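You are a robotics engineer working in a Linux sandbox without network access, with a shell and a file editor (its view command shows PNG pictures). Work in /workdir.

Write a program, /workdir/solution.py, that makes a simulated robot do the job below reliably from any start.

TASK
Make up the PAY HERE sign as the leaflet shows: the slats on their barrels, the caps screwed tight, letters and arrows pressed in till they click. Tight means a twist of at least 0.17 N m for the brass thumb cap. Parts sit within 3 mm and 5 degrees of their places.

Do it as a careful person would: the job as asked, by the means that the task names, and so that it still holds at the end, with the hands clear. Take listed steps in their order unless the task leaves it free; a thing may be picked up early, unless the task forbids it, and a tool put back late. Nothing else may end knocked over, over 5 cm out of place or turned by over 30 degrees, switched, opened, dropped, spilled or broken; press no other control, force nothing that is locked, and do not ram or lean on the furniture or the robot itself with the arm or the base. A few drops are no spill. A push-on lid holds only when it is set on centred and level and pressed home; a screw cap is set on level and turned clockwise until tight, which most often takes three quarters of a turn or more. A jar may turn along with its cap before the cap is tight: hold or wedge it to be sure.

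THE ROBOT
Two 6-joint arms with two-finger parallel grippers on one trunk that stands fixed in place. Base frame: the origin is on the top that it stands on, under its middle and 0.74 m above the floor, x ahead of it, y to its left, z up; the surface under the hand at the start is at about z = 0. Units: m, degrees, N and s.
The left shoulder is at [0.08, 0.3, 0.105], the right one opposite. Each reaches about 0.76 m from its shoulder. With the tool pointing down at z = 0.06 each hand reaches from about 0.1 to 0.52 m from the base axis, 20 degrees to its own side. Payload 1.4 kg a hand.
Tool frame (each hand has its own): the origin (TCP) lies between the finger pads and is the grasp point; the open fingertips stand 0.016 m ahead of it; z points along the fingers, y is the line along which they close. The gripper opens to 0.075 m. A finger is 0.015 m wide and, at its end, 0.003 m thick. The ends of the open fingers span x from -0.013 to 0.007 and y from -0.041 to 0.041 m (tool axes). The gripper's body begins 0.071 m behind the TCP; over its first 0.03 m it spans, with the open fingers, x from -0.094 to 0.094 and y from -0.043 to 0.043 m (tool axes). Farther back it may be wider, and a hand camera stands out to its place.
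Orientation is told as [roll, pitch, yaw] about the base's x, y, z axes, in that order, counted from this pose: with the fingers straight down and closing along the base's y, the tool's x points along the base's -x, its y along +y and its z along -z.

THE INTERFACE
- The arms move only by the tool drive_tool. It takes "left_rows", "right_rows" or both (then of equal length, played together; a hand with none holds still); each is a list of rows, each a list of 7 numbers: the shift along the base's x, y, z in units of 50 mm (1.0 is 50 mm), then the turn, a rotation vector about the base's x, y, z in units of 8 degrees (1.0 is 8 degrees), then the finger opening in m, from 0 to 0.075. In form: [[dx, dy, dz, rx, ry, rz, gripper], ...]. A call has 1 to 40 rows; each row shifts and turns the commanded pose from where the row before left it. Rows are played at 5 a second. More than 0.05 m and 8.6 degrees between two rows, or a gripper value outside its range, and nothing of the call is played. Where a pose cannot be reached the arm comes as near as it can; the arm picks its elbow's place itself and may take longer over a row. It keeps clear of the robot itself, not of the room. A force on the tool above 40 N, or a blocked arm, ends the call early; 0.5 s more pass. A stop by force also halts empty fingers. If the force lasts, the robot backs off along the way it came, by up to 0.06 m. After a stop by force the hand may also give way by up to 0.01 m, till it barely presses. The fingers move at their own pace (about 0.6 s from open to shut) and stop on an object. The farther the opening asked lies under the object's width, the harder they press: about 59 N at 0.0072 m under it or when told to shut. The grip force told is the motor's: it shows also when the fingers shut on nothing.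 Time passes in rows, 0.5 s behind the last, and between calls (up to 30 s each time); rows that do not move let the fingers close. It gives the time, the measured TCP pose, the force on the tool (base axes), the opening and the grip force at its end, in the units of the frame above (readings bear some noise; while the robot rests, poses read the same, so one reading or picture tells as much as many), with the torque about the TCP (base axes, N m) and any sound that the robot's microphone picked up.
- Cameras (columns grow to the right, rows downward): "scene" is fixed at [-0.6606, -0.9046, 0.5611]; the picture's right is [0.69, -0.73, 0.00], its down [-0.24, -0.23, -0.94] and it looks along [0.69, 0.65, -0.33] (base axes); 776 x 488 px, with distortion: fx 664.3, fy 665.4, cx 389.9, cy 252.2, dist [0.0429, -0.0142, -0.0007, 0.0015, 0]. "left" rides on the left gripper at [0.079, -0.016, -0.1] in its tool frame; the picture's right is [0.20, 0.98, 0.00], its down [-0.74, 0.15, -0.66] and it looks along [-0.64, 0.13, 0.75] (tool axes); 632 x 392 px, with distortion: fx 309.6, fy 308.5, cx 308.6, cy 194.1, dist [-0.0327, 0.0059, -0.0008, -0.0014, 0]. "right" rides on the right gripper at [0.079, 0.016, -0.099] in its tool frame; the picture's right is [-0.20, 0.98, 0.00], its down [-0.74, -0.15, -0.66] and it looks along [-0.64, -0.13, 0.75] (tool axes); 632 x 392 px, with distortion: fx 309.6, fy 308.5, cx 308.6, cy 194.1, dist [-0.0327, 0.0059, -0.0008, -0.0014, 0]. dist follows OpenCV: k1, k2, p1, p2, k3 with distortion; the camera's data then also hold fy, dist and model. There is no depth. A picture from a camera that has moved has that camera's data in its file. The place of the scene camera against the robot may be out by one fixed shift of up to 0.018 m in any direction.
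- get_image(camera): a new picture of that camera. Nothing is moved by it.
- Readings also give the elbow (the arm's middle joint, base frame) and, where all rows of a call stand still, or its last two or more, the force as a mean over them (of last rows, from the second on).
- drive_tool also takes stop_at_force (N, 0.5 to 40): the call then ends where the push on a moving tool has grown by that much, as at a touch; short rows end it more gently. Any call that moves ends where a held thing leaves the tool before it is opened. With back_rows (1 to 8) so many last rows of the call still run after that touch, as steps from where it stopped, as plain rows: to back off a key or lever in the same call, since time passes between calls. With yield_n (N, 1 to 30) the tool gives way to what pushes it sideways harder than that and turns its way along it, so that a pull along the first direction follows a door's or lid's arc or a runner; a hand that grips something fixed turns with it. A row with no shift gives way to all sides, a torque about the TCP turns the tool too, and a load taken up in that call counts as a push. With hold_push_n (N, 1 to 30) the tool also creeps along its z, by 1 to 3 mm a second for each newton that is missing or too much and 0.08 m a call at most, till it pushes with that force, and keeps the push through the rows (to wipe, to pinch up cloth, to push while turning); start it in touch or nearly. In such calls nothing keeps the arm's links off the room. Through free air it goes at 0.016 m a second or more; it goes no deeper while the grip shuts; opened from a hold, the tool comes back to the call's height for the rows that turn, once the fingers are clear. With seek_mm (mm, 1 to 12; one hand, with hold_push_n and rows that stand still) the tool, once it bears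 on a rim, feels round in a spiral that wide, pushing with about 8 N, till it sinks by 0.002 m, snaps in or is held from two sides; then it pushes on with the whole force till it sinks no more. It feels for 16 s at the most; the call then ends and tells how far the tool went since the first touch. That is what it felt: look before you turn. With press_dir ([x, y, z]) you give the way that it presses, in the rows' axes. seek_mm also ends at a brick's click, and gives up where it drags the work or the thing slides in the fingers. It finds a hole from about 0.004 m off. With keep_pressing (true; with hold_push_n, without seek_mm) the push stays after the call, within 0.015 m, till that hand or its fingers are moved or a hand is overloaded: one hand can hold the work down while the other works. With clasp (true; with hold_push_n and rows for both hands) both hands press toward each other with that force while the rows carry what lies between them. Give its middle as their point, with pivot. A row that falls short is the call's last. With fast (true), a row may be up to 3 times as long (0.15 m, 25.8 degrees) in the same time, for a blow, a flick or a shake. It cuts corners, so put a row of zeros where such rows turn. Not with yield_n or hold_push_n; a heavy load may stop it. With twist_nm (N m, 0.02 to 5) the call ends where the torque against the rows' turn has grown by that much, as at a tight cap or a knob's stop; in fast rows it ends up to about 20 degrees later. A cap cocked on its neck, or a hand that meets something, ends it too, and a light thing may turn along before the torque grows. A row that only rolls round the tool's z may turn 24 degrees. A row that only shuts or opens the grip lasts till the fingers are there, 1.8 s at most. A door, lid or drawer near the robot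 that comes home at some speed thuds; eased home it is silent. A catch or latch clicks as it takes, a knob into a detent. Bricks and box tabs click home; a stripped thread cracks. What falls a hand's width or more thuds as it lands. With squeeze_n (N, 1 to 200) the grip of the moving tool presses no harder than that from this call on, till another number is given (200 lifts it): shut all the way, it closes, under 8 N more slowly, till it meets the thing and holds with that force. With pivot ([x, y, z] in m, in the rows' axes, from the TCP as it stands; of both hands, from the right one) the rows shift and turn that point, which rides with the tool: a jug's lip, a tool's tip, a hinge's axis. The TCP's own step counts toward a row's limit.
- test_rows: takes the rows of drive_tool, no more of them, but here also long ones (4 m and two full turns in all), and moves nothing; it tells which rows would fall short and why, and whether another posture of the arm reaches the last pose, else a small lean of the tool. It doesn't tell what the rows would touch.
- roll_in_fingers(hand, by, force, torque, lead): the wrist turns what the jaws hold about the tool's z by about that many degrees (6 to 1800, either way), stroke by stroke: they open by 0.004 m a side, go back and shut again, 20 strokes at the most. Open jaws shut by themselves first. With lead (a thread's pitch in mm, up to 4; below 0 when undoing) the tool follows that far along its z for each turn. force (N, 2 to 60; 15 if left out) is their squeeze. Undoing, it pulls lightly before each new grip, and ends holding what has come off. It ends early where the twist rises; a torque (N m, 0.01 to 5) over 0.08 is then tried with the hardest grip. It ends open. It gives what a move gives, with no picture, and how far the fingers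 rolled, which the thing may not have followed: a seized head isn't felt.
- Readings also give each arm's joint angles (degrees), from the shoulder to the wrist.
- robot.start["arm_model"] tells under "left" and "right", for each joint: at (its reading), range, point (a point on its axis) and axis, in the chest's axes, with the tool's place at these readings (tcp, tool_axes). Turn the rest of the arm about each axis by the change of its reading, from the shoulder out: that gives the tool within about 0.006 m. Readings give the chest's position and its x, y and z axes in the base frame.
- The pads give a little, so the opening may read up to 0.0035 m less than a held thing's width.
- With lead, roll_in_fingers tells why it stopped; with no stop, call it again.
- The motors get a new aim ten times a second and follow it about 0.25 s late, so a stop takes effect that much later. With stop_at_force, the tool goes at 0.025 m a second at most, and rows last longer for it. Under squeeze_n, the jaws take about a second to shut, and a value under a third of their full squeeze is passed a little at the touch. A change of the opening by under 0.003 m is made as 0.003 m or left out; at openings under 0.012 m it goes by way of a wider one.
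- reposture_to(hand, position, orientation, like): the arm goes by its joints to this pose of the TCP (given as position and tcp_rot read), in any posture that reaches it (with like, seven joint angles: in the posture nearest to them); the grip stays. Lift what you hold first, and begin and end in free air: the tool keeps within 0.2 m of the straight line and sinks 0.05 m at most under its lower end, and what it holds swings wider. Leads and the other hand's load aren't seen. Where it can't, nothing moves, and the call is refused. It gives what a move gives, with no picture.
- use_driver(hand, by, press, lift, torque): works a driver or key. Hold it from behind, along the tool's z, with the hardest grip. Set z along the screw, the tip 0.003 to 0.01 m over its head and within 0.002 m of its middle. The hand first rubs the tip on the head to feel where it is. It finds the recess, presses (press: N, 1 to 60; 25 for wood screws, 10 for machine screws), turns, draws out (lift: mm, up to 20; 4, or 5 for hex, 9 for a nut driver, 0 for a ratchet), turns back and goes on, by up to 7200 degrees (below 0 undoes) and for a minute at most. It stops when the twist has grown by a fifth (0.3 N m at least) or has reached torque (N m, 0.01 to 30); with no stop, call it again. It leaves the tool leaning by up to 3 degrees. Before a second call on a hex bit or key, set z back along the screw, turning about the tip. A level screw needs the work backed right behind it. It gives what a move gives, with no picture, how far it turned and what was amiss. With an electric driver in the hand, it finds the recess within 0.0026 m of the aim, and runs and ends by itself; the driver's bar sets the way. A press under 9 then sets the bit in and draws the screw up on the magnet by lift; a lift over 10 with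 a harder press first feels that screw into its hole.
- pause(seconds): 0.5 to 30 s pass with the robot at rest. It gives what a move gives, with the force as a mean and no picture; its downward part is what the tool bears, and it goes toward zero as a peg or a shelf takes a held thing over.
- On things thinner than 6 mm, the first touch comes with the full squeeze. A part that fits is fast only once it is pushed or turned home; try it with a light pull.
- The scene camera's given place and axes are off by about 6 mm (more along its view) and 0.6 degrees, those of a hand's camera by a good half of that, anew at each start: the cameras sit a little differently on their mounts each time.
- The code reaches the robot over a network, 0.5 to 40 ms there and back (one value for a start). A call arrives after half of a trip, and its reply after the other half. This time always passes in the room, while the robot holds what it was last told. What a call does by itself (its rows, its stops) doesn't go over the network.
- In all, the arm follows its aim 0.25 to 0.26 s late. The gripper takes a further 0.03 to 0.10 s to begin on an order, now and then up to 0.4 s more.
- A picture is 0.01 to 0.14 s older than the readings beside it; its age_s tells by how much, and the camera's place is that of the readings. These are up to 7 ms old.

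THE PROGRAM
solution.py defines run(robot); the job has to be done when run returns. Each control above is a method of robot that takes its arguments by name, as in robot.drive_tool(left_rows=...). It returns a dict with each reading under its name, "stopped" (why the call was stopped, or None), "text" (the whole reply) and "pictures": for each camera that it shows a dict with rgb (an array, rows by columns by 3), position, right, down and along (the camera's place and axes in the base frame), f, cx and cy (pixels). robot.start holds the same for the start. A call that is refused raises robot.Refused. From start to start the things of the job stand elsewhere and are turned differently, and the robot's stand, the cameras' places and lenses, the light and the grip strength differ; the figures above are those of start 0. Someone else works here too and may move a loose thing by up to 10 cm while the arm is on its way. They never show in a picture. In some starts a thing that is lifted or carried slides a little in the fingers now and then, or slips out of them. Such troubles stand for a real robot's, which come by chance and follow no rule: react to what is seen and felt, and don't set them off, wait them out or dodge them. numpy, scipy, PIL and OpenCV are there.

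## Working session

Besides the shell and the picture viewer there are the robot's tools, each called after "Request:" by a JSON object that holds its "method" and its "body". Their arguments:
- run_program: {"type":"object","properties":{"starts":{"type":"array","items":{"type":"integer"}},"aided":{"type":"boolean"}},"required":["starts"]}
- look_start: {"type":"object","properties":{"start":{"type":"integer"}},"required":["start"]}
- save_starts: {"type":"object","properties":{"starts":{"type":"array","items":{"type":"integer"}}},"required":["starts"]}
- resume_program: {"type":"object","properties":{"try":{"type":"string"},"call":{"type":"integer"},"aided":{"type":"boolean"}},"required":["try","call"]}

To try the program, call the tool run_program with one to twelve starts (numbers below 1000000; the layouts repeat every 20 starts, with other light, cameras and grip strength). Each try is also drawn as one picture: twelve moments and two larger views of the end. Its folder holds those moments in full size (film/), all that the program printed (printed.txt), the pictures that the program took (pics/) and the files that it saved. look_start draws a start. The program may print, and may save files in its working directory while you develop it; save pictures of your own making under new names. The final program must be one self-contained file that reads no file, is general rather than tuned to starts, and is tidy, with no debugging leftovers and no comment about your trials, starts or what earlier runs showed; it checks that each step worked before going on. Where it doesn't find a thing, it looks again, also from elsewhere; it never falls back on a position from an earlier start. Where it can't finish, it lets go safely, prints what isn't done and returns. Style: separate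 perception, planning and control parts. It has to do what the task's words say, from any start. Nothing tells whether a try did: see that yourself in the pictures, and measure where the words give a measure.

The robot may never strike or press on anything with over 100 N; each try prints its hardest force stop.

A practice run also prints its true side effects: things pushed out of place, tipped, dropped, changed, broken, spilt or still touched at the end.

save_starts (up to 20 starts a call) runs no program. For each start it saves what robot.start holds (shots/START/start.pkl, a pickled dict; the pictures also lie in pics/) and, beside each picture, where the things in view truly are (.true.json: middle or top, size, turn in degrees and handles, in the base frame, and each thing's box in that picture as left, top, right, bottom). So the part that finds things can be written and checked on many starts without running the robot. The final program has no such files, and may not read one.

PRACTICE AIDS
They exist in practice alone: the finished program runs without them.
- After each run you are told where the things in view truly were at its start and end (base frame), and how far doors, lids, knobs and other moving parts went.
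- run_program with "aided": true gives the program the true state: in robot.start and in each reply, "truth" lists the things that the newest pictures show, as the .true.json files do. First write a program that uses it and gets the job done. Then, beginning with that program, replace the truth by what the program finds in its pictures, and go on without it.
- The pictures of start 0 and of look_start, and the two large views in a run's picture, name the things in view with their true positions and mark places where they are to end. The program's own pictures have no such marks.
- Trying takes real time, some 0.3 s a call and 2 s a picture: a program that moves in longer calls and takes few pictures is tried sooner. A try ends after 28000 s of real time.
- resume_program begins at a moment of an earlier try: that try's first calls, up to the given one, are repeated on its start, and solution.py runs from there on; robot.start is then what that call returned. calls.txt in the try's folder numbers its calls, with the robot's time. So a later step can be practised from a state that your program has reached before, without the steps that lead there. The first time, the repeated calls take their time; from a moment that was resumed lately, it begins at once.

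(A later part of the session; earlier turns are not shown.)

```bash
cd /workdir; cat src/80_skills.py src/85_fitting.py
```

```text
# =====================================================================
# Control: looking, travelling, taking and setting down
# =====================================================================

@dataclass(eq=False)
class Hold:
    """A part in the fingers, and the slot that it is meant for."""
    arm: Arm
    part: Part
    slot: Slot
    grasp: Grasp
    inside: np.ndarray   # the part in the tool's axes
    anchor: np.ndarray   # the same, as it was when it last came to rest between the pads
    threaded: bool = False

    @property
    def pose(self):
        return self.arm.pose @ self.inside

    @property
    def gripped(self):
        return self.arm.opening > min(0.6 * self.grasp.width, 0.015)

    def tool_for(self, T):
        return T @ inv(self.inside)


class Handler:
    """Moves one arm at a time, with the other one parked."""

    def __init__(self, robot):
        self.world = World()
        self.planner = Planner(self.world)
        self.arms = {hand: Arm(robot, hand, self.world.estimator) for hand in HANDS}
        self.arm, self.hold = self.arms["left"], None
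        self.attempt = None   # the tool pose that is being tried

    # ----- travelling

    def use(self, hand):
        if hand != self.arm.hand:
            self.park()
            self.arm = self.arms[hand]
        return self.arm

    def park(self):
        if norm(self.arm.q - mirrored(self.arm.hand, PARKED)) > 5 * DEG:
            self.travel(mirrored(self.arm.hand, PARKED))

    @property
    def load(self):
        """Points on what the fingers hold, in the tool's axes."""
        return apply(self.hold.inside, skin(self.hold.part.kind)) if self.hold else ()

    def travel(self, goal, opening=None):
        """Goes through free air to a pose or to joint readings."""
        arm = self.arm
        q = goal if goal.ndim == 1 else inverse(arm.hand, arm.reading_for(goal))
        for _ in range(2):
            way = self.planner.route(arm.hand, arm.q, q, max(arm.opening, opening or 0), self.load)
            stopped = arm.swing(*way, opening=opening)
            if not stopped or np.abs(arm.q - q).max() < 6 * DEG:
                return
            if stopped != OUT_OF_REACH:
                break
            arm.ease()
        raise Setback("the way was blocked")

    def above(self, T, height, opening=None):
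        return self.planner.reachable_above(self.arm.hand, T, height, opening or self.arm.opening, self.load)

    def rise(self, height):
        """Draws the hand straight up at first, as far as the arm allows, and then clear."""
        arm = self.arm
        straight = max([0.005] + [z for z in (0.01, 0.015) if self.planner.slack(arm.hand, raised(arm.pose, z)) > 0])
        arm.draw_up(straight)
        arm.go(self.above(raised(arm.pose, -straight), height), pace=0.012)

    # ----- looking

    def look(self):
        view = self.arm.picture()
        self.world.take_in(view, [apply(self.hold.inside, corners(self.hold.part.kind))] if self.hold else [])
        return view

    def survey(self):
        views = []
        for hand, arm in self.arms.items():
            arm.swing(mirrored(hand, PARKED), opening=0)
        for hand, arm in self.arms.items():
            for q in SURVEY:
                arm.swing(mirrored(hand, q))
                views.append(arm.picture())
            arm.swing(mirrored(hand, PARKED))
        self.world.set_out(views)

    def search(self):
        """Looks from one place after another while something is missing and may yet be found."""
        world, views = self.world, []
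        while world.missing() and (lookout := self.planner.next_lookout(self.arm.hand)):
            log('SEARCH', world.missing(), lookout[0], lookout[1] / DEG, 'doubt', world.doubt.sum())  #D
            self.use(lookout[0])
            self.travel(lookout[1])
            if self.arm.opening > 0.015:
                self.arm.grip(0.012)
            views.append(self.look())
            for slat in world.astray & set(SLATS):
                world.find_slat(views[-1], slat)
            if "plate" in world.astray:
                world.find_plate(views)
            world.spot_parts(views[-1])

    def relocate(self, part):
        if not self.world.find_again(self.look(), part):
            raise Setback(f"the {part.kind} is not where it was")

    def feel(self):
        """Measures how the part sits in the fingers, and where the hand is."""
        hold = self.hold
        view = self.look()
        found = hold.gripped and ((hold.inside, False) if overturn(hold.part.pose) else
                                  in_fingers(view, hold.part.kind, hold.inside, hold.anchor, hold.grasp.square))
        if not found:
            raise Setback(f"the {hold.part.kind} does not sit in the fingers as it should")
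        log('  feel', hold.part.kind, mm(difference(PAD_MIDDLE, found[0] @ inv(hold.inside) @ PAD_MIDDLE)), 'SLID' if found[1] else '', 'w', self.arm.opening * 1000)  #D
        log_fit(view, hold.part.kind, inv(view.mount) @ found[0])  #D
        hold.inside, slid = found
        if slid:
            hold.anchor = hold.inside

    # ----- taking and setting down

    def pinch(self, part, slot, grasp):
        """Comes down round a part and shuts the fingers on it."""
        def before(height):
            """The tool's pose so high over the grasp, with the part still midway between the fingers' planes."""
            across = (part.pose @ grasp.settled)[:3, 1]
            return moved(part.pose @ grasp.offset, height * ((0, 0, 1) - across * across[2]) / (1 - across[2] ** 2))

        arm, self.attempt = self.arm, before(0)
        clear = max(0.019, part.body[:, 2].max() - apply(self.attempt, (0, 0, FINGERTIP))[2] + 0.006 * (part.kind not in SLATS))
        self.travel(self.above(self.attempt, clear + 0.031, grasp.opening), grasp.opening)
        self.relocate(part)
        arm.go(before(clear))
        self.relocate(part)
        goal = before(0)
        arm.settle(before(clear - 0.003))
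        arm.go(goal, pace=0.006)
        arm.settle(goal)
        log('  at grasp', mm(difference(goal, arm.pose)), 'F', arm.force)  #D
        miss = difference(arm.pose, goal)[:3]
        if norm(miss[:2]) > 0.004 or abs(miss[2]) > 0.005:
            raise Setback(f"the fingers did not get round the {part.kind}")
        arm.grip(0)
        log('  gripped', arm.opening * 1000, 'of', grasp.width * 1000, mm(difference(goal, arm.pose)), 'F', arm.force)  #D
        if not -0.005 < arm.opening - grasp.width < (0.003 if grasp.square else 0.01):
            raise Setback(f"the {part.kind} is not in the fingers")
        inside = moved(inv(grasp.settled), miss * (1, 0, 1))
        self.world.remove(part)
        self.hold = Hold(arm, part, slot, grasp, inside, inside)

    def lift(self):
        self.arm.draw_up(LIFT)
        self.feel()

    def release(self, T):
        """Lets go of the part, which should then have the pose T, and draws the hand back."""
        hold, self.hold = self.hold, None
        hold.part.pose, hold.part.quality = T, 0.9
        self.world.add(hold.part)
        self.arm.grip(hold.grasp.opening)
        self.rise(0.045 if hold.part.kind == "barrel" else 0.035)

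    def set_down(self):
        """Puts the part where it can best be taken for its slot."""
        arm, hold, kind = self.arm, self.hold, self.hold.part.kind
        site = self.planner.resting_place(arm.hand, hold.part, replace(hold.grasp, settled=inv(hold.inside)), hold.slot)
        place = site @ hold.grasp.laid
        log('  set down at', mm(place))  #D
        self.attempt = hold.tool_for(place)
        self.travel(hold.tool_for(raised(place, LIFT)))
        with contextlib.suppress(Setback):
            self.feel()
        if not hold.gripped:
            raise Setback(f"the {kind} slipped out of the fingers")
        arm.go(hold.tool_for(raised(place, 0.004)), pace=0.006)
        arm.settle(hold.tool_for(raised(place, 0.004)), 0.0015)
        arm.go(hold.tool_for(raised(place, -0.003)), pace=0.003, pushing=True)
        log('  down', mm(difference(place, hold.pose)), 'F', arm.force)  #D
        reached = hold.pose @ inv(hold.grasp.laid)
        self.release(flat(*reached[:2, 3], site[2, 3], yaw_of(reached)) @ hold.grasp.rest)
        self.relocate(hold.part)

    def recover(self):
        """Gets the hand empty and into free air after a setback."""
        hold = self.hold
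        if self.attempt is not None and (not hold or hold.gripped):
            self.planner.failures.append((self.arm.hand, self.attempt))
        self.attempt = None
        if hold and not hold.gripped:
            self.world.mislay(hold.part, hold.pose[:3, 3])
            self.hold = None
        elif hold and hold.threaded:
            return self.release(hold.part.pose)
        if not self.hold and self.arm.asked_opening == 0:
            self.arm.grip(self.arm.opening + 0.012)
        self.rise(0.045)
        if self.hold:
            self.set_down()


# =====================================================================
# Control: fitting the parts
# =====================================================================

AIMS = np.vstack([(0, 0), (0, 0), circle(0.0015, 4), (0, 0), circle(0.0028, 6)])   # round the seat, try by try
TIGHT_TWIST = 0.17


class Fitter(Handler):
    def seat_in_view(self):
        """Looks at the part and the sign, from higher up if the sign is not where it was, and tells the part's seat."""
        hold, world = self.hold, self.world
        self.feel()
        if "plate" in world.astray:
            log('  ASTRAY')  #D
            self.rise(0.09)
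            self.feel()
        if "plate" in world.astray:
            self.attempt = None
            raise Setback("the plate is not where it was")
        seat = world.place_of(hold.slot)
        if self.planner.slack(hold.arm.hand, hold.tool_for(raised(seat, np.array([0, LEAD_IN[hold.part.kind]])))).min() < -1 * DEG:
            raise Setback(f"the {hold.part.kind} cannot be fitted with this grip")
        return seat

    def approach(self):
        hold = self.hold
        self.travel(self.above(hold.tool_for(raised(self.world.place_of(hold.slot), LEAD_IN[hold.part.kind] + 0.006)), 0.02))

    def hover(self, aim, height):
        """Brings the part over its seat, by what the camera shows."""
        arm, hold = self.arm, self.hold
        for _ in range(5):
            seat = self.seat_in_view() @ flat(*aim, 0)
            miss = difference(raised(seat, height), hold.pose)
            log('  hover', mm(miss))  #D
            if norm(miss[:2]) < 0.001 and abs(miss[2]) < 0.002 and norm(miss[3:]) < 1 * DEG:
                break
            if norm(miss[:2]) > 0.02:
                self.approach()
                continue
            arm.go(hold.tool_for(raised(seat, height + max(0.0, 0.4 * miss[2]))), hold.tool_for(raised(seat, height)), pace=0.008)
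            arm.settle(hold.tool_for(raised(seat, height)), 0.0007, 2)
            if norm(miss[:2]) < 0.002 and abs(miss[2]) < 0.004 and norm(miss[3:]) < 1.5 * DEG:
                break
        return seat

    def height(self):
        """How high the part in the fingers stands over its seat."""
        hold = self.hold
        if hold.part.kind in SLATS:   # a slat that rests on one stud swings in the fingers
            self.feel()
        log('  height', mm(difference(self.world.place_of(hold.slot), hold.pose)), self.world.heights_in(hold.slot, hold.pose) * 1000, 'F', self.arm.force)  #D
        return self.world.heights_in(hold.slot, hold.pose).max()

    def rub(self, middle, radius):
        """Rubs the part to and fro across a small star, turning it a little."""
        sway = (0.8 if self.hold.part.kind in SLATS else 2.5) * DEG
        star = [middle @ flat(radius * np.cos(a), radius * np.sin(a), 0, sway * np.sin(0.8 * a)) for a in np.arange(7) * 6 * np.pi / 7]
        self.arm.go(*map(self.hold.tool_for, star + [middle]), pace=0.004, pushing=True)

    def sink(self, seat, command, wanted, radii):
        """Pushes the part toward a height over its seat, and rubs it about till it is as low as wanted; tells how low it got."""
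        hold = self.hold
        self.arm.go(hold.tool_for(raised(seat, command)), pace=0.0035, hold=2, pushing=True)
        middle = moved(raised(seat, command), np.clip((seat - hold.pose)[:3, 3], -0.003, 0.003) * (1, 1, 0))
        for radius in radii:
            if (height := self.height()) < wanted:
                return height
            self.rub(middle, radius)
        return self.height()

    def engage(self):
        """Gets the part onto its studs, or its pegs into their holes."""
        kind = self.hold.part.kind
        lead = LEAD_IN[kind]
        clear, push, sunk = (0.005, 0.008, 0.0032) if kind in SLATS else (0.003, 0.0075, 0.002) if kind == "cap" else (0.003, 0.006, 0.0032)
        self.approach()
        for aim in AIMS:
            height = self.sink(self.hover(aim, lead + clear), lead - push, lead - sunk, (0.0025, 0.004, 0.0055))
            if height < lead - sunk and not (kind == "cap" and height < 0.0018):   # a cap that sinks so far is beside its stud
                return
            self.arm.draw_up(lead + 0.006 - height)
        raise Setback(f"the {kind} does not go into its place")

    def lower(self):
        """Slides a part down its studs or into its holes, and lets go of it."""
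        arm, hold = self.arm, self.hold
        for radius in (0.002, 0.0035, 0.005, 0):
            seat = self.world.place_of(hold.slot)
            arm.go(hold.tool_for(raised(seat, -0.0035)), pace=0.004, hold=2, pushing=True)
            if (height := self.height()) < 0.003 or not radius:
                break
            light = raised(seat, height - 0.005)
            arm.go(hold.tool_for(light), pace=0.004, pushing=True)
            self.rub(light, radius)
        if hold.part.kind in LETTERS and height > 0.0045:
            raise Setback(f"the {hold.part.kind} does not go into its holes")
        self.release(self.world.place_of(hold.slot))

    def poke(self, slot, spot, force):
        """Presses on a spot of a letter with the shut fingertips."""
        world = self.world
        hand, offset = self.planner.poke(slot, spot, self.arm.hand, self.arm.pose)
        arm, planned = self.use(hand), world.place_of(slot) @ offset
        self.travel(self.above(planned, 0.024, 0.001), opening=0)
        self.look()
        tool = world.place_of(slot) @ offset
        if "plate" in world.astray or gap(planned, tool) > 0.015:
            raise Setback("the plate is not where it was")
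        arm.go(raised(tool, 0.006), pace=0.008)
        arm.settle(raised(tool, 0.006))
        arm.go(tool, pace=0.003, pushing=True)
        log('  touch', (arm.pose - tool)[:3, 3] * 1000, 'F', arm.force)  #D
        if (arm.pose - tool)[2, 3] > 0.0055:
            raise Setback(f"the {slot.kind} is not in its holes")
        arm.press(force)
        if (arm.pose - tool)[2, 3] < -0.008 and not arm.clicked:
            raise Setback(f"the {slot.kind} is not in its place")
        log('  pressed', hand, force, 'tilt', tilt_of(tool @ pose(DOWN)) / DEG, (arm.pose - tool)[:3, 3] * 1000, 'F', arm.force, arm.clicked)  #D
        self.rise(0.03)

    def press_home(self, part, slot):
        """Presses a letter till it clicks: in its middle, and if need be over each peg."""
        pegs = PEGS[slot.kind]
        middle = pegs.mean(axis=0)
        presses = [(0.6 * middle, 20), (0.6 * middle, 30)] + [(0.75 * peg + 0.25 * middle, 25) for peg in pegs]
        while not any(arm.clicked for arm in self.arms.values()):
            if not presses:
                raise Setback(f"the {part.kind} did not click in")
            self.poke(slot, *presses.pop(0))
        self.world.fill(slot, part)

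    def turn_cap(self, start, end, height, **options):
        """Turns the hand about the cap's stud, from one angle to another."""
        hold = self.hold
        seat = raised(self.world.place_of(hold.slot), height)
        angles = np.linspace(start, end, int(abs(end - start) / (6.5 * DEG)) + 2)[1:]
        return self.arm.go(*(hold.tool_for(seat @ pose(rz(angle))) for angle in angles), **options)

    def cap_angle(self, least, most):
        middle = (least + most) / 2
        return middle + wrap(yaw_of(inv(self.world.place_of(self.hold.slot)) @ self.hold.pose) - middle)

    def tighten(self, angle, least, idle):
        """Turns on in small steps till the twist is well over what is asked; idle is what a loose cap reads."""
        twists = []
        while len(twists) < 8 and angle > least - 4 * DEG:
            self.turn_cap(angle, angle - 4 * DEG, -0.004, hold=2, pushing=True)
            angle -= 4 * DEG
            twists.append(self.arm.moment[2] - idle)
            log('    twist', angle / DEG, self.cap_angle(angle, angle) / DEG, self.arm.moment * 100, 'F', self.arm.force)  #D
            if len(twists) > 1 and min(twists[-2:]) > TIGHT_TWIST + 0.1:
                return True
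        return len(twists) == 8 and np.median(twists[-4:]) > TIGHT_TWIST + 0.04

    def regrip(self, start, end, height):
        """Lets go of the cap, turns the hand back and takes the cap again."""
        arm, hold = self.arm, self.hold
        arm.grip(hold.grasp.opening)
        hold.inside = hold.anchor = inv(hold.grasp.offset)
        self.turn_cap(start, end, height + 0.001)
        self.look()
        arm.settle(hold.tool_for(raised(self.world.place_of(hold.slot), height) @ pose(rz(end))), 0.001)
        arm.grip(0)
        if not hold.gripped:
            raise Setback("the cap is not in the fingers")

    def screw(self):
        """Screws a cap down stroke by stroke, and tightens it. Its height is kept by counting the turns."""
        arm, hold, world = self.arm, self.hold, self.world
        least, most = self.planner.stroke(arm.hand, world.place_of(hold.slot), hold.grasp)
        height, idle = world.heights_in(hold.slot, hold.part.pose)[0] if hold.threaded else THREAD_LENGTH, [0.0]
        log('  stroke', least / DEG, most / DEG)  #D
        for _ in range(int(2200 * DEG / (most - least)) + 3):
            start = self.cap_angle(least, most)
            stopped = self.turn_cap(start, least, height - 0.0025, hold=2, pushing=True, twist_nm=0.2)
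            angle = self.cap_angle(least, most)
            height = max(0.0, height - THREAD_PITCH * (start - angle) / (2 * np.pi))
            log('  turned', (start - angle) / DEG, 'height', height * 1000, mm(difference(world.place_of(hold.slot), hold.pose))[:5], 'M', arm.moment * 100, 'F', arm.force)  #D
            if not hold.threaded and world.heights_in(hold.slot, hold.pose)[0] > THREAD_LENGTH + 0.0015:
                self.turn_cap(angle, most, LEAD_IN["cap"], pushing=True)
                raise Setback("the cap did not take the thread")
            hold.threaded, hold.part.pose = True, raised(world.place_of(hold.slot), height)
            if not stopped:
                idle.append(arm.moment[2])
            elif height < THREAD_LENGTH / 2 and self.tighten(angle, least, max(0.0, np.median(idle))):
                self.release(world.place_of(hold.slot))
                return world.fill(hold.slot, hold.part)
            self.regrip(self.cap_angle(least, most), most, height)
        raise Setback("the cap does not get tight")

    def mount(self, seat):
        """Fits the part in the fingers, so that it ends in the pose seat."""
        world, part, slot = self.world, self.hold.part, self.hold.slot
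        begun = world.slot_under(part) is slot
        if begun and part.kind in BRASS + ("H",):
            seat = seat @ pose(rz(yaw_of(inv(seat) @ self.hold.pose)))
        slot.offset = slot.offset @ pose(rz(yaw_of(inv(world.place_of(slot)) @ seat)))
        self.hold.threaded = begun and part.kind == "cap"
        self.attempt = self.hold.tool_for(seat)
        for arm in self.arms.values():
            arm.clicked = False
        if not begun or part.kind in LETTERS:
            self.lift()
            self.engage()
        world.estimator.loosen(world.sign(), spread(0.7, 0, 0, 0.2))
        if part.kind == "cap":
            return self.screw()
        self.lower()
        if part.kind in LETTERS:
            return self.press_home(part, slot)
        self.relocate(part)
```

```bash
cd /workdir; cat src/90_job.py src/60_planning.py
```

```text
# =====================================================================
# The job
# =====================================================================

TRIPS_PER_STEP = 32


class SignMaker(Fitter):
    def note_seated(self, slots):
        """Barrels and slats need nothing more than to lie in their places."""
        world = self.world
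        for slot, part in itertools.product(slots, world.stock()):
            if (slot.kind == part.kind and slot.kind in SLATS + ("barrel",) and not slot.done
                    and world.sits_in(slot, part.pose) and world.heights_in(slot, part.pose).max() < 0.003):
                world.fill(slot, part)

    def carry_out(self, part, slot, carry):
        self.use(carry.hand)
        self.pinch(part, slot, carry.grasp)
        if carry.final:
            self.mount(carry.goal)
            del self.planner.detours[part.kind]
        else:
            self.planner.detours[part.kind] += 1
            with contextlib.suppress(Setback):
                self.lift()
            self.set_down()
        self.attempt = None

    def complete(self, slots):
        """Fills the slots of one step, and tells whether that worked."""
        troubled, looked_again = False, False
        for _ in range(TRIPS_PER_STEP):
            try:
                if troubled:
                    self.recover()
                    troubled = False
                self.search()
                if "plate" not in self.world.astray:
                    self.note_seated(slots)
                open_slots = [slot for slot in slots if not slot.done]
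                if not open_slots:
                    return True
                plan = "plate" not in self.world.astray and self.planner.next_carry(open_slots)
                if plan:
                    log('PLAN', plan[0].kind, mm(plan[0].pose)[:3], 'slot', self.world.slots.index(plan[1]), plan[2].hand, 'cost', plan[2].cost, 'final' if plan[2].final else 'STAGED', 'tilt', plan[2].grasp.tilt / DEG, 'w', plan[2].grasp.width * 1000, '' if plan[2].grasp.square else 'ROUGH', *(['TURN', tilt_of(plan[0].pose) / DEG, tilt_of(plan[2].grasp.laid) / DEG] if overturn(plan[0].pose) else []))  #D
                    self.carry_out(*plan)
                elif looked_again:
                    break
                else:
                    self.world.doubt[:], looked_again = 1, True
            except Setback as setback:
                log('SETBACK', setback)  #D
                troubled = True
        return False

    def make_sign(self):
        self.survey()
        log('FOUND', [(p.kind, round(p.quality, 2)) for p in self.world.loose])  #D
        for slots in self.world.steps:
            checkpoint(self, str(self.world.steps.index(slots)))  #D
            if not self.complete(slots):
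                break

    def withdraw(self):
        """Leaves both hands empty and clear of the work."""
        for action in [self.recover] * 2 * bool(self.hold) + [self.park]:
            with contextlib.suppress(Setback):
                action()


def run(robot):
    robot = begin(robot)  #D
    maker = SignMaker(robot)
    maker.make_sign()
    maker.withdraw()
    undone = [slot.kind for slot in maker.world.slots if not slot.done]
    print("Not fitted: " + ", ".join(undone) if undone else "The sign is made up.")
    log('END', undone)  #D
# =====================================================================
# Planning: grasps, places to set a part down, and ways through the air
# =====================================================================

# Where a part can be pinched: x, y (mm), the direction away from the camera (degrees), width (mm), cost.
PINCHES = {
    "E": [(-1, 0, 0, 44, 0), (-1, 0, 180, 44, 0), (-1.5, 0, 90, 25.8, 0.5), (-1.5, 0, -90, 25.8, 0.5)],
    "H": [(0, 0, 90, 32.6, 0), (0, 0, -90, 32.6, 0), (11, 0, 0, 44, 0.5), (-11, 0, 180, 44, 0.5)],
    "P": [(-9, 0, 0, 44, 0), (-9, 0, 180, 44, 0), (0, 8, 90, 32, 0.7), (0, 8, -90, 32, 0.7)],
    "R": [(-10, 0, 0, 44, 0), (-10, 0, 180, 44, 0), (-0.7, 8.5, 90, 32.2, 0.7), (-0.7, 8.5, -90, 32.2, 0.7)],
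    "A": [(6.5, 0, 0, 44, 0), (-6.5, 0, 180, 44, 0)],
    "Y": [(0, -12, -90, 10.3, 0.5), (6, 0, 0, 44, 0), (-6, 0, 180, 44, 0)],
    "arrow": [(0, 9, 90, 12.4, 0), (0, 0, 0, 44, 1), (0, 0, 180, 44, 1)],
    "barrel": [(0, 0, heading, 20, 0) for heading in range(0, 360, 15)],
    "cap": [(0, 0, heading, 25, 0) for heading in range(0, 360, 15)],
    **{slat: [(0, 0, 0, 56, 0), (0, 0, 180, 56, 0)] for slat in SLATS},
}
# Pinches that are good enough to fetch a part, but not to fit it.
ROUGH_PINCHES = {
    "A": [(1.6 * s, -16.6, heading * s, 36.7, 1) for s in (-1, 1) for heading in (73, -107)],
    "Y": [(0, -17, 90, 10.3, 1)],
    "arrow": [(0, 15, -90, 12.4, 1)] + [(7 * s, -9.8, heading * s, 26.3, 1) for s in (-1, 1) for heading in (130, -50)],
    **{slat: [(x, 0, heading, 56, abs(x) / 12) for x in (-50, -25, 25, 50) for heading in (0, 180)] for slat in SLATS},
}
PINCH_DEPTH = {"barrel": 0.013, "cap": 0.0105}
LIFT = 0.022
REGRASP_COST = 9.0
STRAIGHTEST_ELBOW = 28 * DEG
PARKED = np.array([55, -5, 115, 75, 0, 0]) * DEG
SURVEY = np.array([(swing, 6, 99, 81, -40, -75) for swing in (65, 35, 5, -20, -45)] + [(-40, 0, 100, 78, 0, 0)]
                  + [(swing, 4, 101, 81, 40, 85) for swing in (-70, -45, -20, 5, 30, 58)]) * DEG
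LOOKOUTS = np.array([(swing, *reach, sway, roll) for swing in range(-100, 101, 20)
                     for reach in ((-14, 114, 80), (4, 98, 80), (22, 78, 83), (40, 54, 85))
                     for sway in (-35, 0, 35) for roll in (-110, -55, 0, 55, 110)]) * DEG


def mirrored(hand, q):
    return q * (SIDE[hand], 1, 1, 1, SIDE[hand], SIDE[hand])


@dataclass(eq=False)
class Grasp:
    offset: np.ndarray   # the tool in the part's axes
    width: float
    opening: float
    tilt: float          # about the line along which the fingers close
    cost: float
    square: bool         # whether the pads lie flat on the part from the first
    settled: np.ndarray  # the offset once the squeeze has turned the part flat to the pads
    laid: np.ndarray     # how the part is to stand over a resting place as it is let go
    rest: np.ndarray     # and how it then comes to rest


@dataclass(eq=False)
class Carry:
    """One trip of a part, to its slot or to a place from where it is easier to take."""
    cost: float
    hand: str
    grasp: Grasp
    goal: np.ndarray
    final: bool


def pinch_grasp(kind, pinch, tilt, lean=0, askew=0, square=True):
    """The grasp with the tool tilted in its fingers' plane, leaning across it and turned askew; None if too shallow."""
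    x, y, heading, width, cost = pinch
    cost += abs(tilt) / 8 + (tilt / 20) ** 2 + abs(lean) / 5 + (lean / 12) ** 2 + abs(askew) / 8
    tilt, lean, askew, width = tilt * DEG, lean * DEG, askew * DEG, width * MM
    opening = min(MAX_OPENING, round(width + (0.012 if lean else 0.014) + 0.012 * abs(askew), 3))
    slope = width / 2 * abs(np.tan(lean))
    depth = min(PINCH_DEPTH.get(kind, 0.009) + slope, HEIGHT[kind] - 0.001 - (opening / 2 + 0.002) * abs(np.sin(lean)))
    depth -= 0.005 * abs(np.sin(tilt))
    if depth + 0.004 * abs(np.sin(tilt)) - slope < 0.003:
        return None
    offset, settled = (pose(rz(heading * DEG + share * askew) @ rx(share * lean) @ ry(-tilt) @ DOWN, (x * MM, y * MM, -depth))
                       @ pose(None, (0, 0, -FINGERTIP)) for share in (1, 0))
    return Grasp(offset, width, opening, tilt, cost, square and not (lean or askew), settled, laid(kind, (0, 0, -1)), stances(kind)[0])


@functools.lru_cache(maxsize=None)
def grasps(kind):
    return [pinch_grasp(kind, pinch, tilt) for pinch in PINCHES[kind] for tilt in (0, 10, 20, 30, 38, -12, -24)]


@functools.lru_cache(maxsize=None)
def rough_grasps(kind):
    pinches = [(pinch, True) for pinch in PINCHES[kind]] + [(pinch, False) for pinch in ROUGH_PINCHES.get(kind, ())]
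    ways = list(itertools.product((0, 10, 20, 30, 38, -12, -24, -32, -39), (0,) if kind in SLATS else range(-35, 36, 7),
                                  (0, -14, 14) if kind in LETTERS else (0,)))
    wide = list(filter(None, (pinch_grasp(kind, pinch, *way, square) for pinch, square in pinches for way in ways)))
    return wide + [replace(grasp, opening=round(grasp.width + 0.006, 3), cost=grasp.cost + 3) for grasp in wide if grasp.square]


@functools.lru_cache(maxsize=None)
def slanting_grasps(kind):
    """Grasps across a part's sides from any direction, on points of its outline that lie about opposite each other."""
    ring = footprint(kind)
    outline = np.vstack([np.linspace(a, b, 12) for a, b in zip(ring, np.roll(ring, -1, axis=0))])
    options = []
    for heading, level in itertools.product(np.arange(0, 360, 7.5) * DEG, (0,) if kind in BRASS else np.arange(-20, 21, 4) * MM):
        along, across = (outline @ rz(heading)[:2, :2]).T
        along, across = along[along < level + 0.008], across[along < level + 0.008]
        if along.min(initial=1) > level - 0.002:
            continue
        miss = sum(np.abs(along[np.abs(across - end) < 0.0006] - level).min() for end in (across.min(), across.max()))
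        width, middle = np.ptp(across), pose(rz(heading)) @ pose(None, (level, (across.min() + across.max()) / 2, middle_of(kind)[2]))
        if miss < 0.3 * width and width < 0.056:
            cost = 20 * miss / width + 100 * norm(middle[:3, 3] - middle_of(kind))
            for slant, reach, roll in itertools.product(np.arange(0, 181, 5) * DEG, (0.0, 0.003, 0.006), (0, np.pi)):
                offset = middle @ pose(ry(-slant) @ DOWN @ rz(roll)) @ pose(None, (0, 0, reach - FINGERTIP))
                options.append(Grasp(offset, width, round(width / 0.002) * 0.002 + 0.015, slant, cost + 3 - 500 * reach, False, offset, None, None))
    return options


def awkwardness(options, T):
    """For each grasp, what it costs to have the hand on a part that lies as T on a bare top at the height 0."""
    tools = T @ np.array([grasp.offset for grasp in options])
    cost, openings = np.full(len(options), np.inf), np.array([grasp.opening for grasp in options])
    tilt, lean = np.arccos(np.clip(-tools[:, 2, 2], -1, 1)) / DEG, np.abs(np.arcsin(np.clip(tools[:, 2, 1], -1, 1))) / DEG
    for opening in np.unique(openings):
        chosen = (openings == opening) & (tilt < 55) & (lean < 26)
        room = apply(tools[chosen], np.vstack([gripper_points(hand, opening) for hand in HANDS]))[..., 2].min(axis=1, initial=1)
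        cost[chosen] = np.where(room > 0.0015, 6 * np.exp(-np.abs(room) / 0.002), np.inf)
    return cost + (tilt / 25) ** 3 + lean / 5 + (lean / 12) ** 2


def next_stances(kind, down):
    """Where a toppled part may be turned to: its downward direction as it is let go, its rest, and a cost for what is left to do."""
    def direction(azimuth, tilt):
        return rz(azimuth) @ ry(-tilt * DEG) @ (0, 0, -1)

    azimuth = np.arctan2(down[1], down[0])
    if overturn(laid(kind, down)) == 1:
        short = 21 if kind == "barrel" else 32
        return [(direction(azimuth, abs(end - share * short)), stances(kind)[0], 3 * share)
                for share in (0.5, 0.75, 1) for end in (0, 180)[:1 + (kind == "barrel")]]
    edges = [-T[2, :3] for T in stances(kind) if abs(T[2, 2]) < 0.1 and kind in LETTERS and steadiness(kind, T) > 14 * DEG]
    azimuths = [np.arctan2(y, x) for x, y, _ in edges] or np.arange(0, 360, 15) * DEG
    return [(direction(azimuth, 90 + short), laid(kind, direction(azimuth, 90)), short / 2) for azimuth in azimuths for short in (3, 9)]


def turning_grasps(kind, T, stay):
    """The grasps that turn a part that has toppled into the pose T toward upright; with stay, also those that only move it."""
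    down, options = -T[2, :3], slanting_grasps(kind)
    present = laid(kind, down)
    taking = awkwardness(options, present)
    options, taking = list(itertools.compress(options, np.isfinite(taking))), taking[np.isfinite(taking)]
    result = []
    for aim, rest, extra in next_stances(kind, down) + [(down, present, 1.5 * REGRASP_COST)] * stay:
        release = laid(kind, aim)
        costs = taking + awkwardness(options, release) + extra + [grasp.cost for grasp in options] if options else []
        result += [replace(options[k], cost=costs[k], laid=release, rest=rest) for k in np.argsort(costs)[:120] if np.isfinite(costs[k])]
    return sorted(result, key=lambda grasp: grasp.cost)


def pokes(spot):
    """The ways to set a corner of the shut fingertips on this spot of a part's top."""
    options = []
    for heading, (tilt, cost) in itertools.product(range(0, 360, 15), ((9, 0), (18, 1), (-9, 1.5), (27, 3))):
        offset = (pose(rz(heading * DEG) @ ry(-tilt * DEG) @ DOWN, (*spot, 0))
                  @ pose(None, (-FINGER_CORNER * np.sign(tilt), 0, -FINGERTIP)))
        options.append(Grasp(offset, 0, 0, tilt * DEG, cost, True, offset, None, None))
    return options


@functools.lru_cache(maxsize=None)
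def gripper_points(hand, opening):
    """Points on the outside of the gripper, its camera and the wrist, in the tool's axes."""
    edges = [FINGER_OUTER, FINGER_FRONT, np.vstack([FINGER_BACK, (-0.094, 0.01, -0.071)]),
             np.array([(-5.6, 2, 15.8), (-28, 6, -13), (-50, 18, -52)]) * MM]
    line = np.vstack([np.linspace(a, b, 5)[:-1] for edge in edges for a, b in zip(edge, edge[1:])])
    cube = np.array(list(itertools.product((-1, 0, 1), (-1, 0, 1), (-1, 1))))
    body = [(x, y, z) for x in (-0.094, -0.06, -0.025, 0.012) for y in (-0.05, -0.017, 0.017, 0.05) for z in (-0.071, -0.11)
            if z > -0.1 or abs(y) > 0.04]
    wrist = [(x, y, z) for x in (-0.085, -0.005) for y in (-0.04, 0.04) for z in (-0.16, -0.22)]
    return np.vstack([finger_points(line, -1, opening), finger_points(line, 1, opening), body, wrist,
                      CAMERA_MOUNT[hand][:3, 3] + (0.006, 0, -0.006) + 0.02 * cube])


def skin(kind):
    """Points all over a slat's underside, or all round a small part."""
    if kind in SLATS:
        return np.array([(x, y, -HEIGHT[kind]) for x in np.linspace(-0.15, 0.15, 21) for y in (-0.028, 0, 0.028)])
    return np.vstack([at_height(np.vstack([footprint(kind), (0, 0)]), z) for z in (0, -HEIGHT[kind])])


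class Obstacles:
    """The bench's height map, grown by a few margins."""
    CORE, TIGHT, NEAR, WIDE = -0.002, 0.002, 0.006, 0.014

    def __init__(self, heights):
        self.grown = {margin: (cv2.dilate if margin > 0 else cv2.erode)(heights, disc(2 * abs(margin) / FINE.pace + 1.5))
                      for margin in (self.CORE, self.TIGHT, self.NEAR, self.WIDE)}

    def room(self, points, margin):
        """The least height of a cloud of points, or of each of many, over the grown map."""
        return np.min(points[..., 2] - FINE.value(self.grown[margin], points), axis=-1)

    def crowding(self, points):
        core, tight = (np.clip(-self.room(points, margin), 0, 0.02) for margin in (self.CORE, self.TIGHT))
        return ((core > 0) * 35 + core * 2500 + (tight > 0) * 7 + tight * 300
                + (self.room(points, self.NEAR) < -0.001) * 2.0 + (self.room(points, self.WIDE) < -0.001) * 0.7)


class Planner:
    def __init__(self, world):
        self.world, self.estimator = world, world.estimator
        self.failures = []          # tool poses that did not work, with their hands
        self.detours = Counter()    # how often a kind of part was set down since one was last fitted

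    def slack(self, hand, T):
        """How far the joints stay from their limits at these tool poses; negative if out of reach."""
        q, (low, high) = self.estimator.joints(hand, T), self.estimator.limits(hand)
        return np.minimum(np.minimum(q - low, high - q).min(axis=-1), (q[..., 2] - STRAIGHTEST_ELBOW) / 3)

    def visit_cost(self, hand, poses, options, obstacles, rise=LIFT):
        """For each of a part's poses and each grasp, the cost of bringing the tool there from above."""
        tools = poses[:, None] @ np.array([grasp.offset for grasp in options])
        slack = np.minimum(self.slack(hand, tools), self.slack(hand, raised(tools, rise)))
        cost = np.where(slack > 1.5 * DEG, 2 * np.exp(-slack / (5 * DEG)), np.inf)
        openings = np.array([grasp.opening for grasp in options])
        for opening in np.unique(openings):
            chosen = np.isfinite(cost) & (openings == opening)
            if chosen.any():
                low = tools[chosen]
                room = np.minimum(*(body_room(hand, self.estimator.joints(hand, T), opening) for T in (low, raised(low, rise))))
                cost[chosen] += np.where(room > -0.004, 6 * np.exp(-np.maximum(room, -0.004) / 0.005), np.inf)
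                cost[chosen] += obstacles.crowding(apply(low, gripper_points(hand, opening)))
        for failed in (T for other, T in self.failures if other == hand):
            alike = np.einsum("...ij,ij", tools[..., :3, :3], failed[:3, :3]) > 1 + 2 * np.cos(22 * DEG)
            cost += 5 * (alike & (norm(tools[..., :3, 3] - failed[:3, 3]) < 0.02))
        return cost

    def allows(self, hand, tools, opening, obstacles, margin=Obstacles.TIGHT, room=0.0, load=()):
        """Whether the tool can have these poses without meeting anything."""
        points = np.vstack([gripper_points(hand, opening), *load])
        return ((self.slack(hand, tools) > 1.5 * DEG) & (obstacles.room(apply(tools, points), margin) > room)
                & (body_room(hand, self.estimator.joints(hand, tools), opening, load) > 0.003))

    def taking_cost(self, hand, poses, options, obstacles):
        return self.visit_cost(hand, poses, options, obstacles) + [grasp.cost for grasp in options]

    def fitting_cost(self, hand, slot, obstacles):
        """The poses in which a part fills its slot, and for each of them and each grasp the cost of fitting it."""
        turns = np.arange(0, 360, 15) if slot.kind in BRASS else (0, 180) if slot.kind == "H" else (0,)
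        seats = self.world.place_of(slot) @ pose(rz(np.array(turns) * DEG))
        cost = self.visit_cost(hand, seats, grasps(slot.kind), obstacles, LEAD_IN[slot.kind] + 0.008)
        if slot.kind == "cap":   # leave room for a first stroke
            cost = cost + np.minimum(np.roll(cost, 7, axis=0), 3)
        tilts = np.abs([grasp.tilt for grasp in grasps(slot.kind)])
        return seats, cost + np.where(tilts > (0 if slot.kind == "cap" else 21 * DEG), np.inf, tilts / (4 * DEG))

    def resting_places(self, kind, obstacles):
        """Poses on the free, level tops between the arms, over which a part can be set down."""
        poses = []
        for x, y in itertools.product(np.arange(0.09, 0.47, 0.02), np.arange(-0.44, 0.45, 0.02)):
            floor = self.world.floor(x, y)[0]
            if kind in SLATS or (floor == 0 and abs(y) < 0.3 or abs(floor - PLATE_SIZE[2]) < 0.002) and (
                    obstacles.room(at_height(circle(0.018 if kind in BRASS else 0.028, 12, (x, y)), floor),
                                   obstacles.NEAR) > -0.002
                    and obstacles.room(np.array([[x, y, floor]]), obstacles.WIDE) > -0.002):
                poses += [flat(x, y, floor, yaw * DEG) for yaw in range(0, 360, 15 if kind in SLATS else 30)]
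        poses = np.array(poses).reshape(-1, 4, 4)
        if kind in SLATS:
            underside = apply(raised(poses, HEIGHT[kind]), skin(kind))
            level = np.abs(FINE.value(obstacles.grown[obstacles.TIGHT], underside) - underside[..., 2]) < 0.002
            poses = poses[(obstacles.room(underside, obstacles.NEAR) > -0.002) & level[:, 15:48].all(axis=1)]
        return poses

    def direct_carry(self, part, slot, obstacles):
        options, plans = grasps(part.kind), []
        for hand in HANDS:
            seats, cost = self.fitting_cost(hand, slot, obstacles)
            cost = cost + self.taking_cost(hand, part.pose[None], options, obstacles) + (np.inf if overturn(part.pose) else 0)
            seat, k = np.unravel_index(np.argmin(cost), cost.shape)
            plans.append(Carry(cost[seat, k], hand, options[k], seats[seat], True))
        return min(plans, key=lambda plan: plan.cost)

    def onward_cost(self, part, places, rest, slot, obstacles):
        """For each place, what it costs to go on from there with a part that has come to this rest."""
        if overturn(rest):
            options = turning_grasps(part.kind, rest, stay=False)[:60:2]
            same, costs = 1, [self.taking_cost(hand, places @ rest, options, obstacles) if options else np.full((len(places), 1), np.inf)
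                              for hand in HANDS]
        else:
            same = 12 if slot.kind in BRASS else 1   # a round part's turn makes no difference
            costs = [self.taking_cost(hand, places[::same] @ rest, grasps(slot.kind), obstacles)
                     + self.fitting_cost(hand, slot, obstacles)[1].min(axis=0) for hand in HANDS]
        distance = norm(places[:, :2, 3] - self.world.place_of(slot)[:2, 3])
        return (np.minimum(np.repeat(np.min(costs, axis=(0, 2)), same), 30 + 50 * distance)
                + 2 * norm(places[:, :2, 3] - part.pose[:2, 3]))

    def laying_cost(self, hand, places, options, obstacles):
        """For each place and each grasp, the cost of setting the part down there."""
        return self.visit_cost(hand, places, [replace(grasp, offset=grasp.laid @ grasp.settled) for grasp in options], obstacles)

    def staged_carry(self, part, slot, obstacles):
        """The best trip to a resting place on the way to the slot."""
        places = self.resting_places(part.kind, obstacles)
        choice = turning_grasps(part.kind, part.pose, stay=True) if overturn(part.pose) else rough_grasps(part.kind)
        plans, onward = [Carry(np.inf, None, None, None, False)], {}
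        for hand in HANDS if len(places) and choice else ():
            taking = self.taking_cost(hand, part.pose[None], choice, obstacles)[0]
            best = [k for k in np.argsort(taking)[:10] if np.isfinite(taking[k])]
            for k in best:
                grasp = choice[k]
                if grasp.rest.tobytes() not in onward:
                    onward[grasp.rest.tobytes()] = self.onward_cost(part, places, grasp.rest, slot, obstacles)
                cost = taking[k] + self.laying_cost(hand, places, [grasp], obstacles)[:, 0] + onward[grasp.rest.tobytes()]
                plans.append(Carry(cost.min() + REGRASP_COST * (1 + self.detours[part.kind] / 2), hand, grasp, places[np.argmin(cost)], False))
        return min(plans, key=lambda plan: plan.cost)

    def resting_place(self, hand, part, grasp, slot):
        """Where to set down a part that is held with this grasp; for want of a free place, where it was."""
        obstacles = Obstacles(self.world.heights())
        places = self.resting_places(part.kind, obstacles)
        if len(places):
            cost = self.laying_cost(hand, places, [grasp], obstacles)[:, 0] + self.onward_cost(part, places, grasp.rest, slot, obstacles)
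            if np.isfinite(cost.min()):
                return places[np.argmin(cost)]
        return part.pose @ inv(grasp.laid)

    def next_carry(self, slots):
        """The easiest trip of any part toward any of these slots, as part, slot and carry; None if there is none."""
        world, stock, plans = self.world, self.world.stock(), []
        begun = {world.slot_under(part): part for part in stock if world.slot_under(part) in slots}
        for part in stock:
            fitting = [slot for slot in slots if slot.kind == part.kind and (begun.get(slot) is part or not begun)]
            obstacles = Obstacles(world.heights(without=part)) if fitting else None
            for slot in fitting:
                carry = self.direct_carry(part, slot, obstacles)
                in_the_way = any(other is not part and gap(other.pose, carry.goal) < 0.03 for other in world.loose)
                plans.append((carry.cost + 2 * gap(part.pose, carry.goal) + 30 * in_the_way, part, slot, carry))
        if plans and not begun and min(plan[0] for plan in plans) > REGRASP_COST:
            for part, slot in {part: slot for _, part, slot, _ in plans}.items():
                carry = self.staged_carry(part, slot, Obstacles(world.heights(without=part)))
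                plans.append((carry.cost, part, slot, carry))
        plans = [plan for plan in plans if np.isfinite(plan[0])]
        return min(plans, key=lambda plan: plan[0])[1:] if plans else None

    def poke(self, slot, spot, hand_in_use, near):
        """The hand and its pose in the slot's axes for pressing on this spot; best like the pose near."""
        seat, obstacles, options = raised(self.world.place_of(slot), 0.004), Obstacles(self.world.heights()), pokes(spot)
        turns = norm(turn_vector(np.array([(seat @ option.offset)[:3, :3] @ near[:3, :3].T for option in options])))
        cost = np.array([self.taking_cost(hand, seat[None], options, obstacles)[0] + (turns / (20 * DEG) if hand == hand_in_use else 8)
                         for hand in HANDS])
        side, k = np.unravel_index(np.argmin(cost), cost.shape)
        return HANDS[side], options[k].offset

    def stroke(self, hand, seat, grasp):
        """The least and the greatest angle to which a cap can be turned from the pose seat with this grasp."""
        angles = np.arange(-250, 251, 5) * DEG
        free = self.allows(hand, seat @ pose(rz(angles)) @ grasp.offset, grasp.opening, Obstacles(self.world.heights()))
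        return (np.max(angles[~free & (angles < 0)], initial=angles[0]) + 7 * DEG,
                np.min(angles[~free & (angles > 0)], initial=angles[-1]) - 7 * DEG)

    def next_lookout(self, hand_in_use):
        """The hand and the joint readings from which most is to be found; None if all has been looked at."""
        obstacles, best = Obstacles(self.world.heights()), (1.5, None)
        for hand in HANDS:
            view = self.world.last_view[hand]
            tools, cover = self.estimator.tool(hand, LOOKOUTS, 0), view.cover(grow=15)
            free = self.allows(hand, tools, 0.03, obstacles, obstacles.WIDE, 0.05) & (tools[:, 1, 3] * SIDE[hand] > -0.1)
            for q, tool in zip(LOOKOUTS[free], tools[free]):
                gain = self.world.doubt @ clearness(view, tool @ view.mount, cover) * (1 if hand == hand_in_use else 0.7)
                best = max(best, (gain, (hand, q)), key=lambda choice: choice[0])
        return best[1]

    def reachable_above(self, hand, T, rise, opening, load):
        """A pose over T, drawn back toward the arm's base as far as the joints ask."""
        inward = (BASE[hand] - T[:3, 3]) * (1, 1, 0)
        inward /= norm(inward)
        poses = np.array([pose(turn(np.cross((0, 0, 1), inward) * lean) @ T[:3, :3], T[:3, 3] + rise * (inward * back + (0, 0, 1)))
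                          for lean, back in itertools.product(np.arange(0, 31, 3) * DEG, (0, 0.3, 0.6, -0.4))])
        free = self.allows(hand, poses, round(opening, 3), Obstacles(self.world.heights()), Obstacles.NEAR, 0.005, load)
        return poses[np.argmax(free)] if free.any() else raised(T, min(rise, LIFT))

    def route(self, hand, start, goal, opening, load=()):
        """Joint readings to pass through, so that the hand and the points of its load stay clear on the way."""
        obstacles = Obstacles(self.world.heights())
        points = np.vstack([gripper_points(hand, round(opening, 2)), *load])

        def drawn_in(q, share, swung, aside):
            return q + share * (np.r_[q[0] * (1 - swung) + aside * DEG, np.array([-8, 108, 80]) * DEG, q[4:]] - q)

        @functools.lru_cache(maxsize=None)
        def room(a, b):
            q = np.linspace(a, b, int(np.abs(np.subtract(a, b)).max() / (2 * DEG)) + 2)
            reached = apply(self.estimator.tool(hand, q, 0), points)
            return np.stack([obstacles.room(reached, obstacles.WIDE), obstacles.room(reached, obstacles.TIGHT),
                             body_room(hand, q, opening, load)], axis=-1)

        ends = [(share, 0, 0) for share in (0, 0.15, 0.3, 0.5, 0.75, 1)] + [(share, 0.6, 0) for share in (0.3, 0.6, 1)]
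        ends += [(share, 0, aside) for share in (0.55, 0.9) for aside in (-28, -14, 14, 28)]
        best = (-np.inf, [goal])
        for up, down in sorted(itertools.product(ends, ends), key=lambda pair: np.abs(pair).sum()):
            way = list(dict.fromkeys(map(tuple, (start, drawn_in(start, *up), drawn_in(goal, *down), goal))))
            if len(way) < 2:
                break
            rooms = np.concatenate([room(a, b) for a, b in zip(way, way[1:])])
            growth = np.array([0.003, 0.003, 0.001]) * (np.arange(len(rooms))[:, None] - 1)
            wanted = np.minimum((0.016, 0.016, 0.012), np.minimum(rooms[0] + growth, rooms[-1] + growth[::-1]))
            spare = np.sum(np.clip((rooms - wanted).min(axis=0), -0.05, 0) * (0.2, 1, 1))
            if spare > best[0] + 0.0005:
                best = (spare, [np.array(q) for q in way[1:]])
            if spare >= 0:
                break
        log('route', hand, 'spare', best[0] * 1000) if -1 < best[0] < 0 else None  #D
        return best[1]
```

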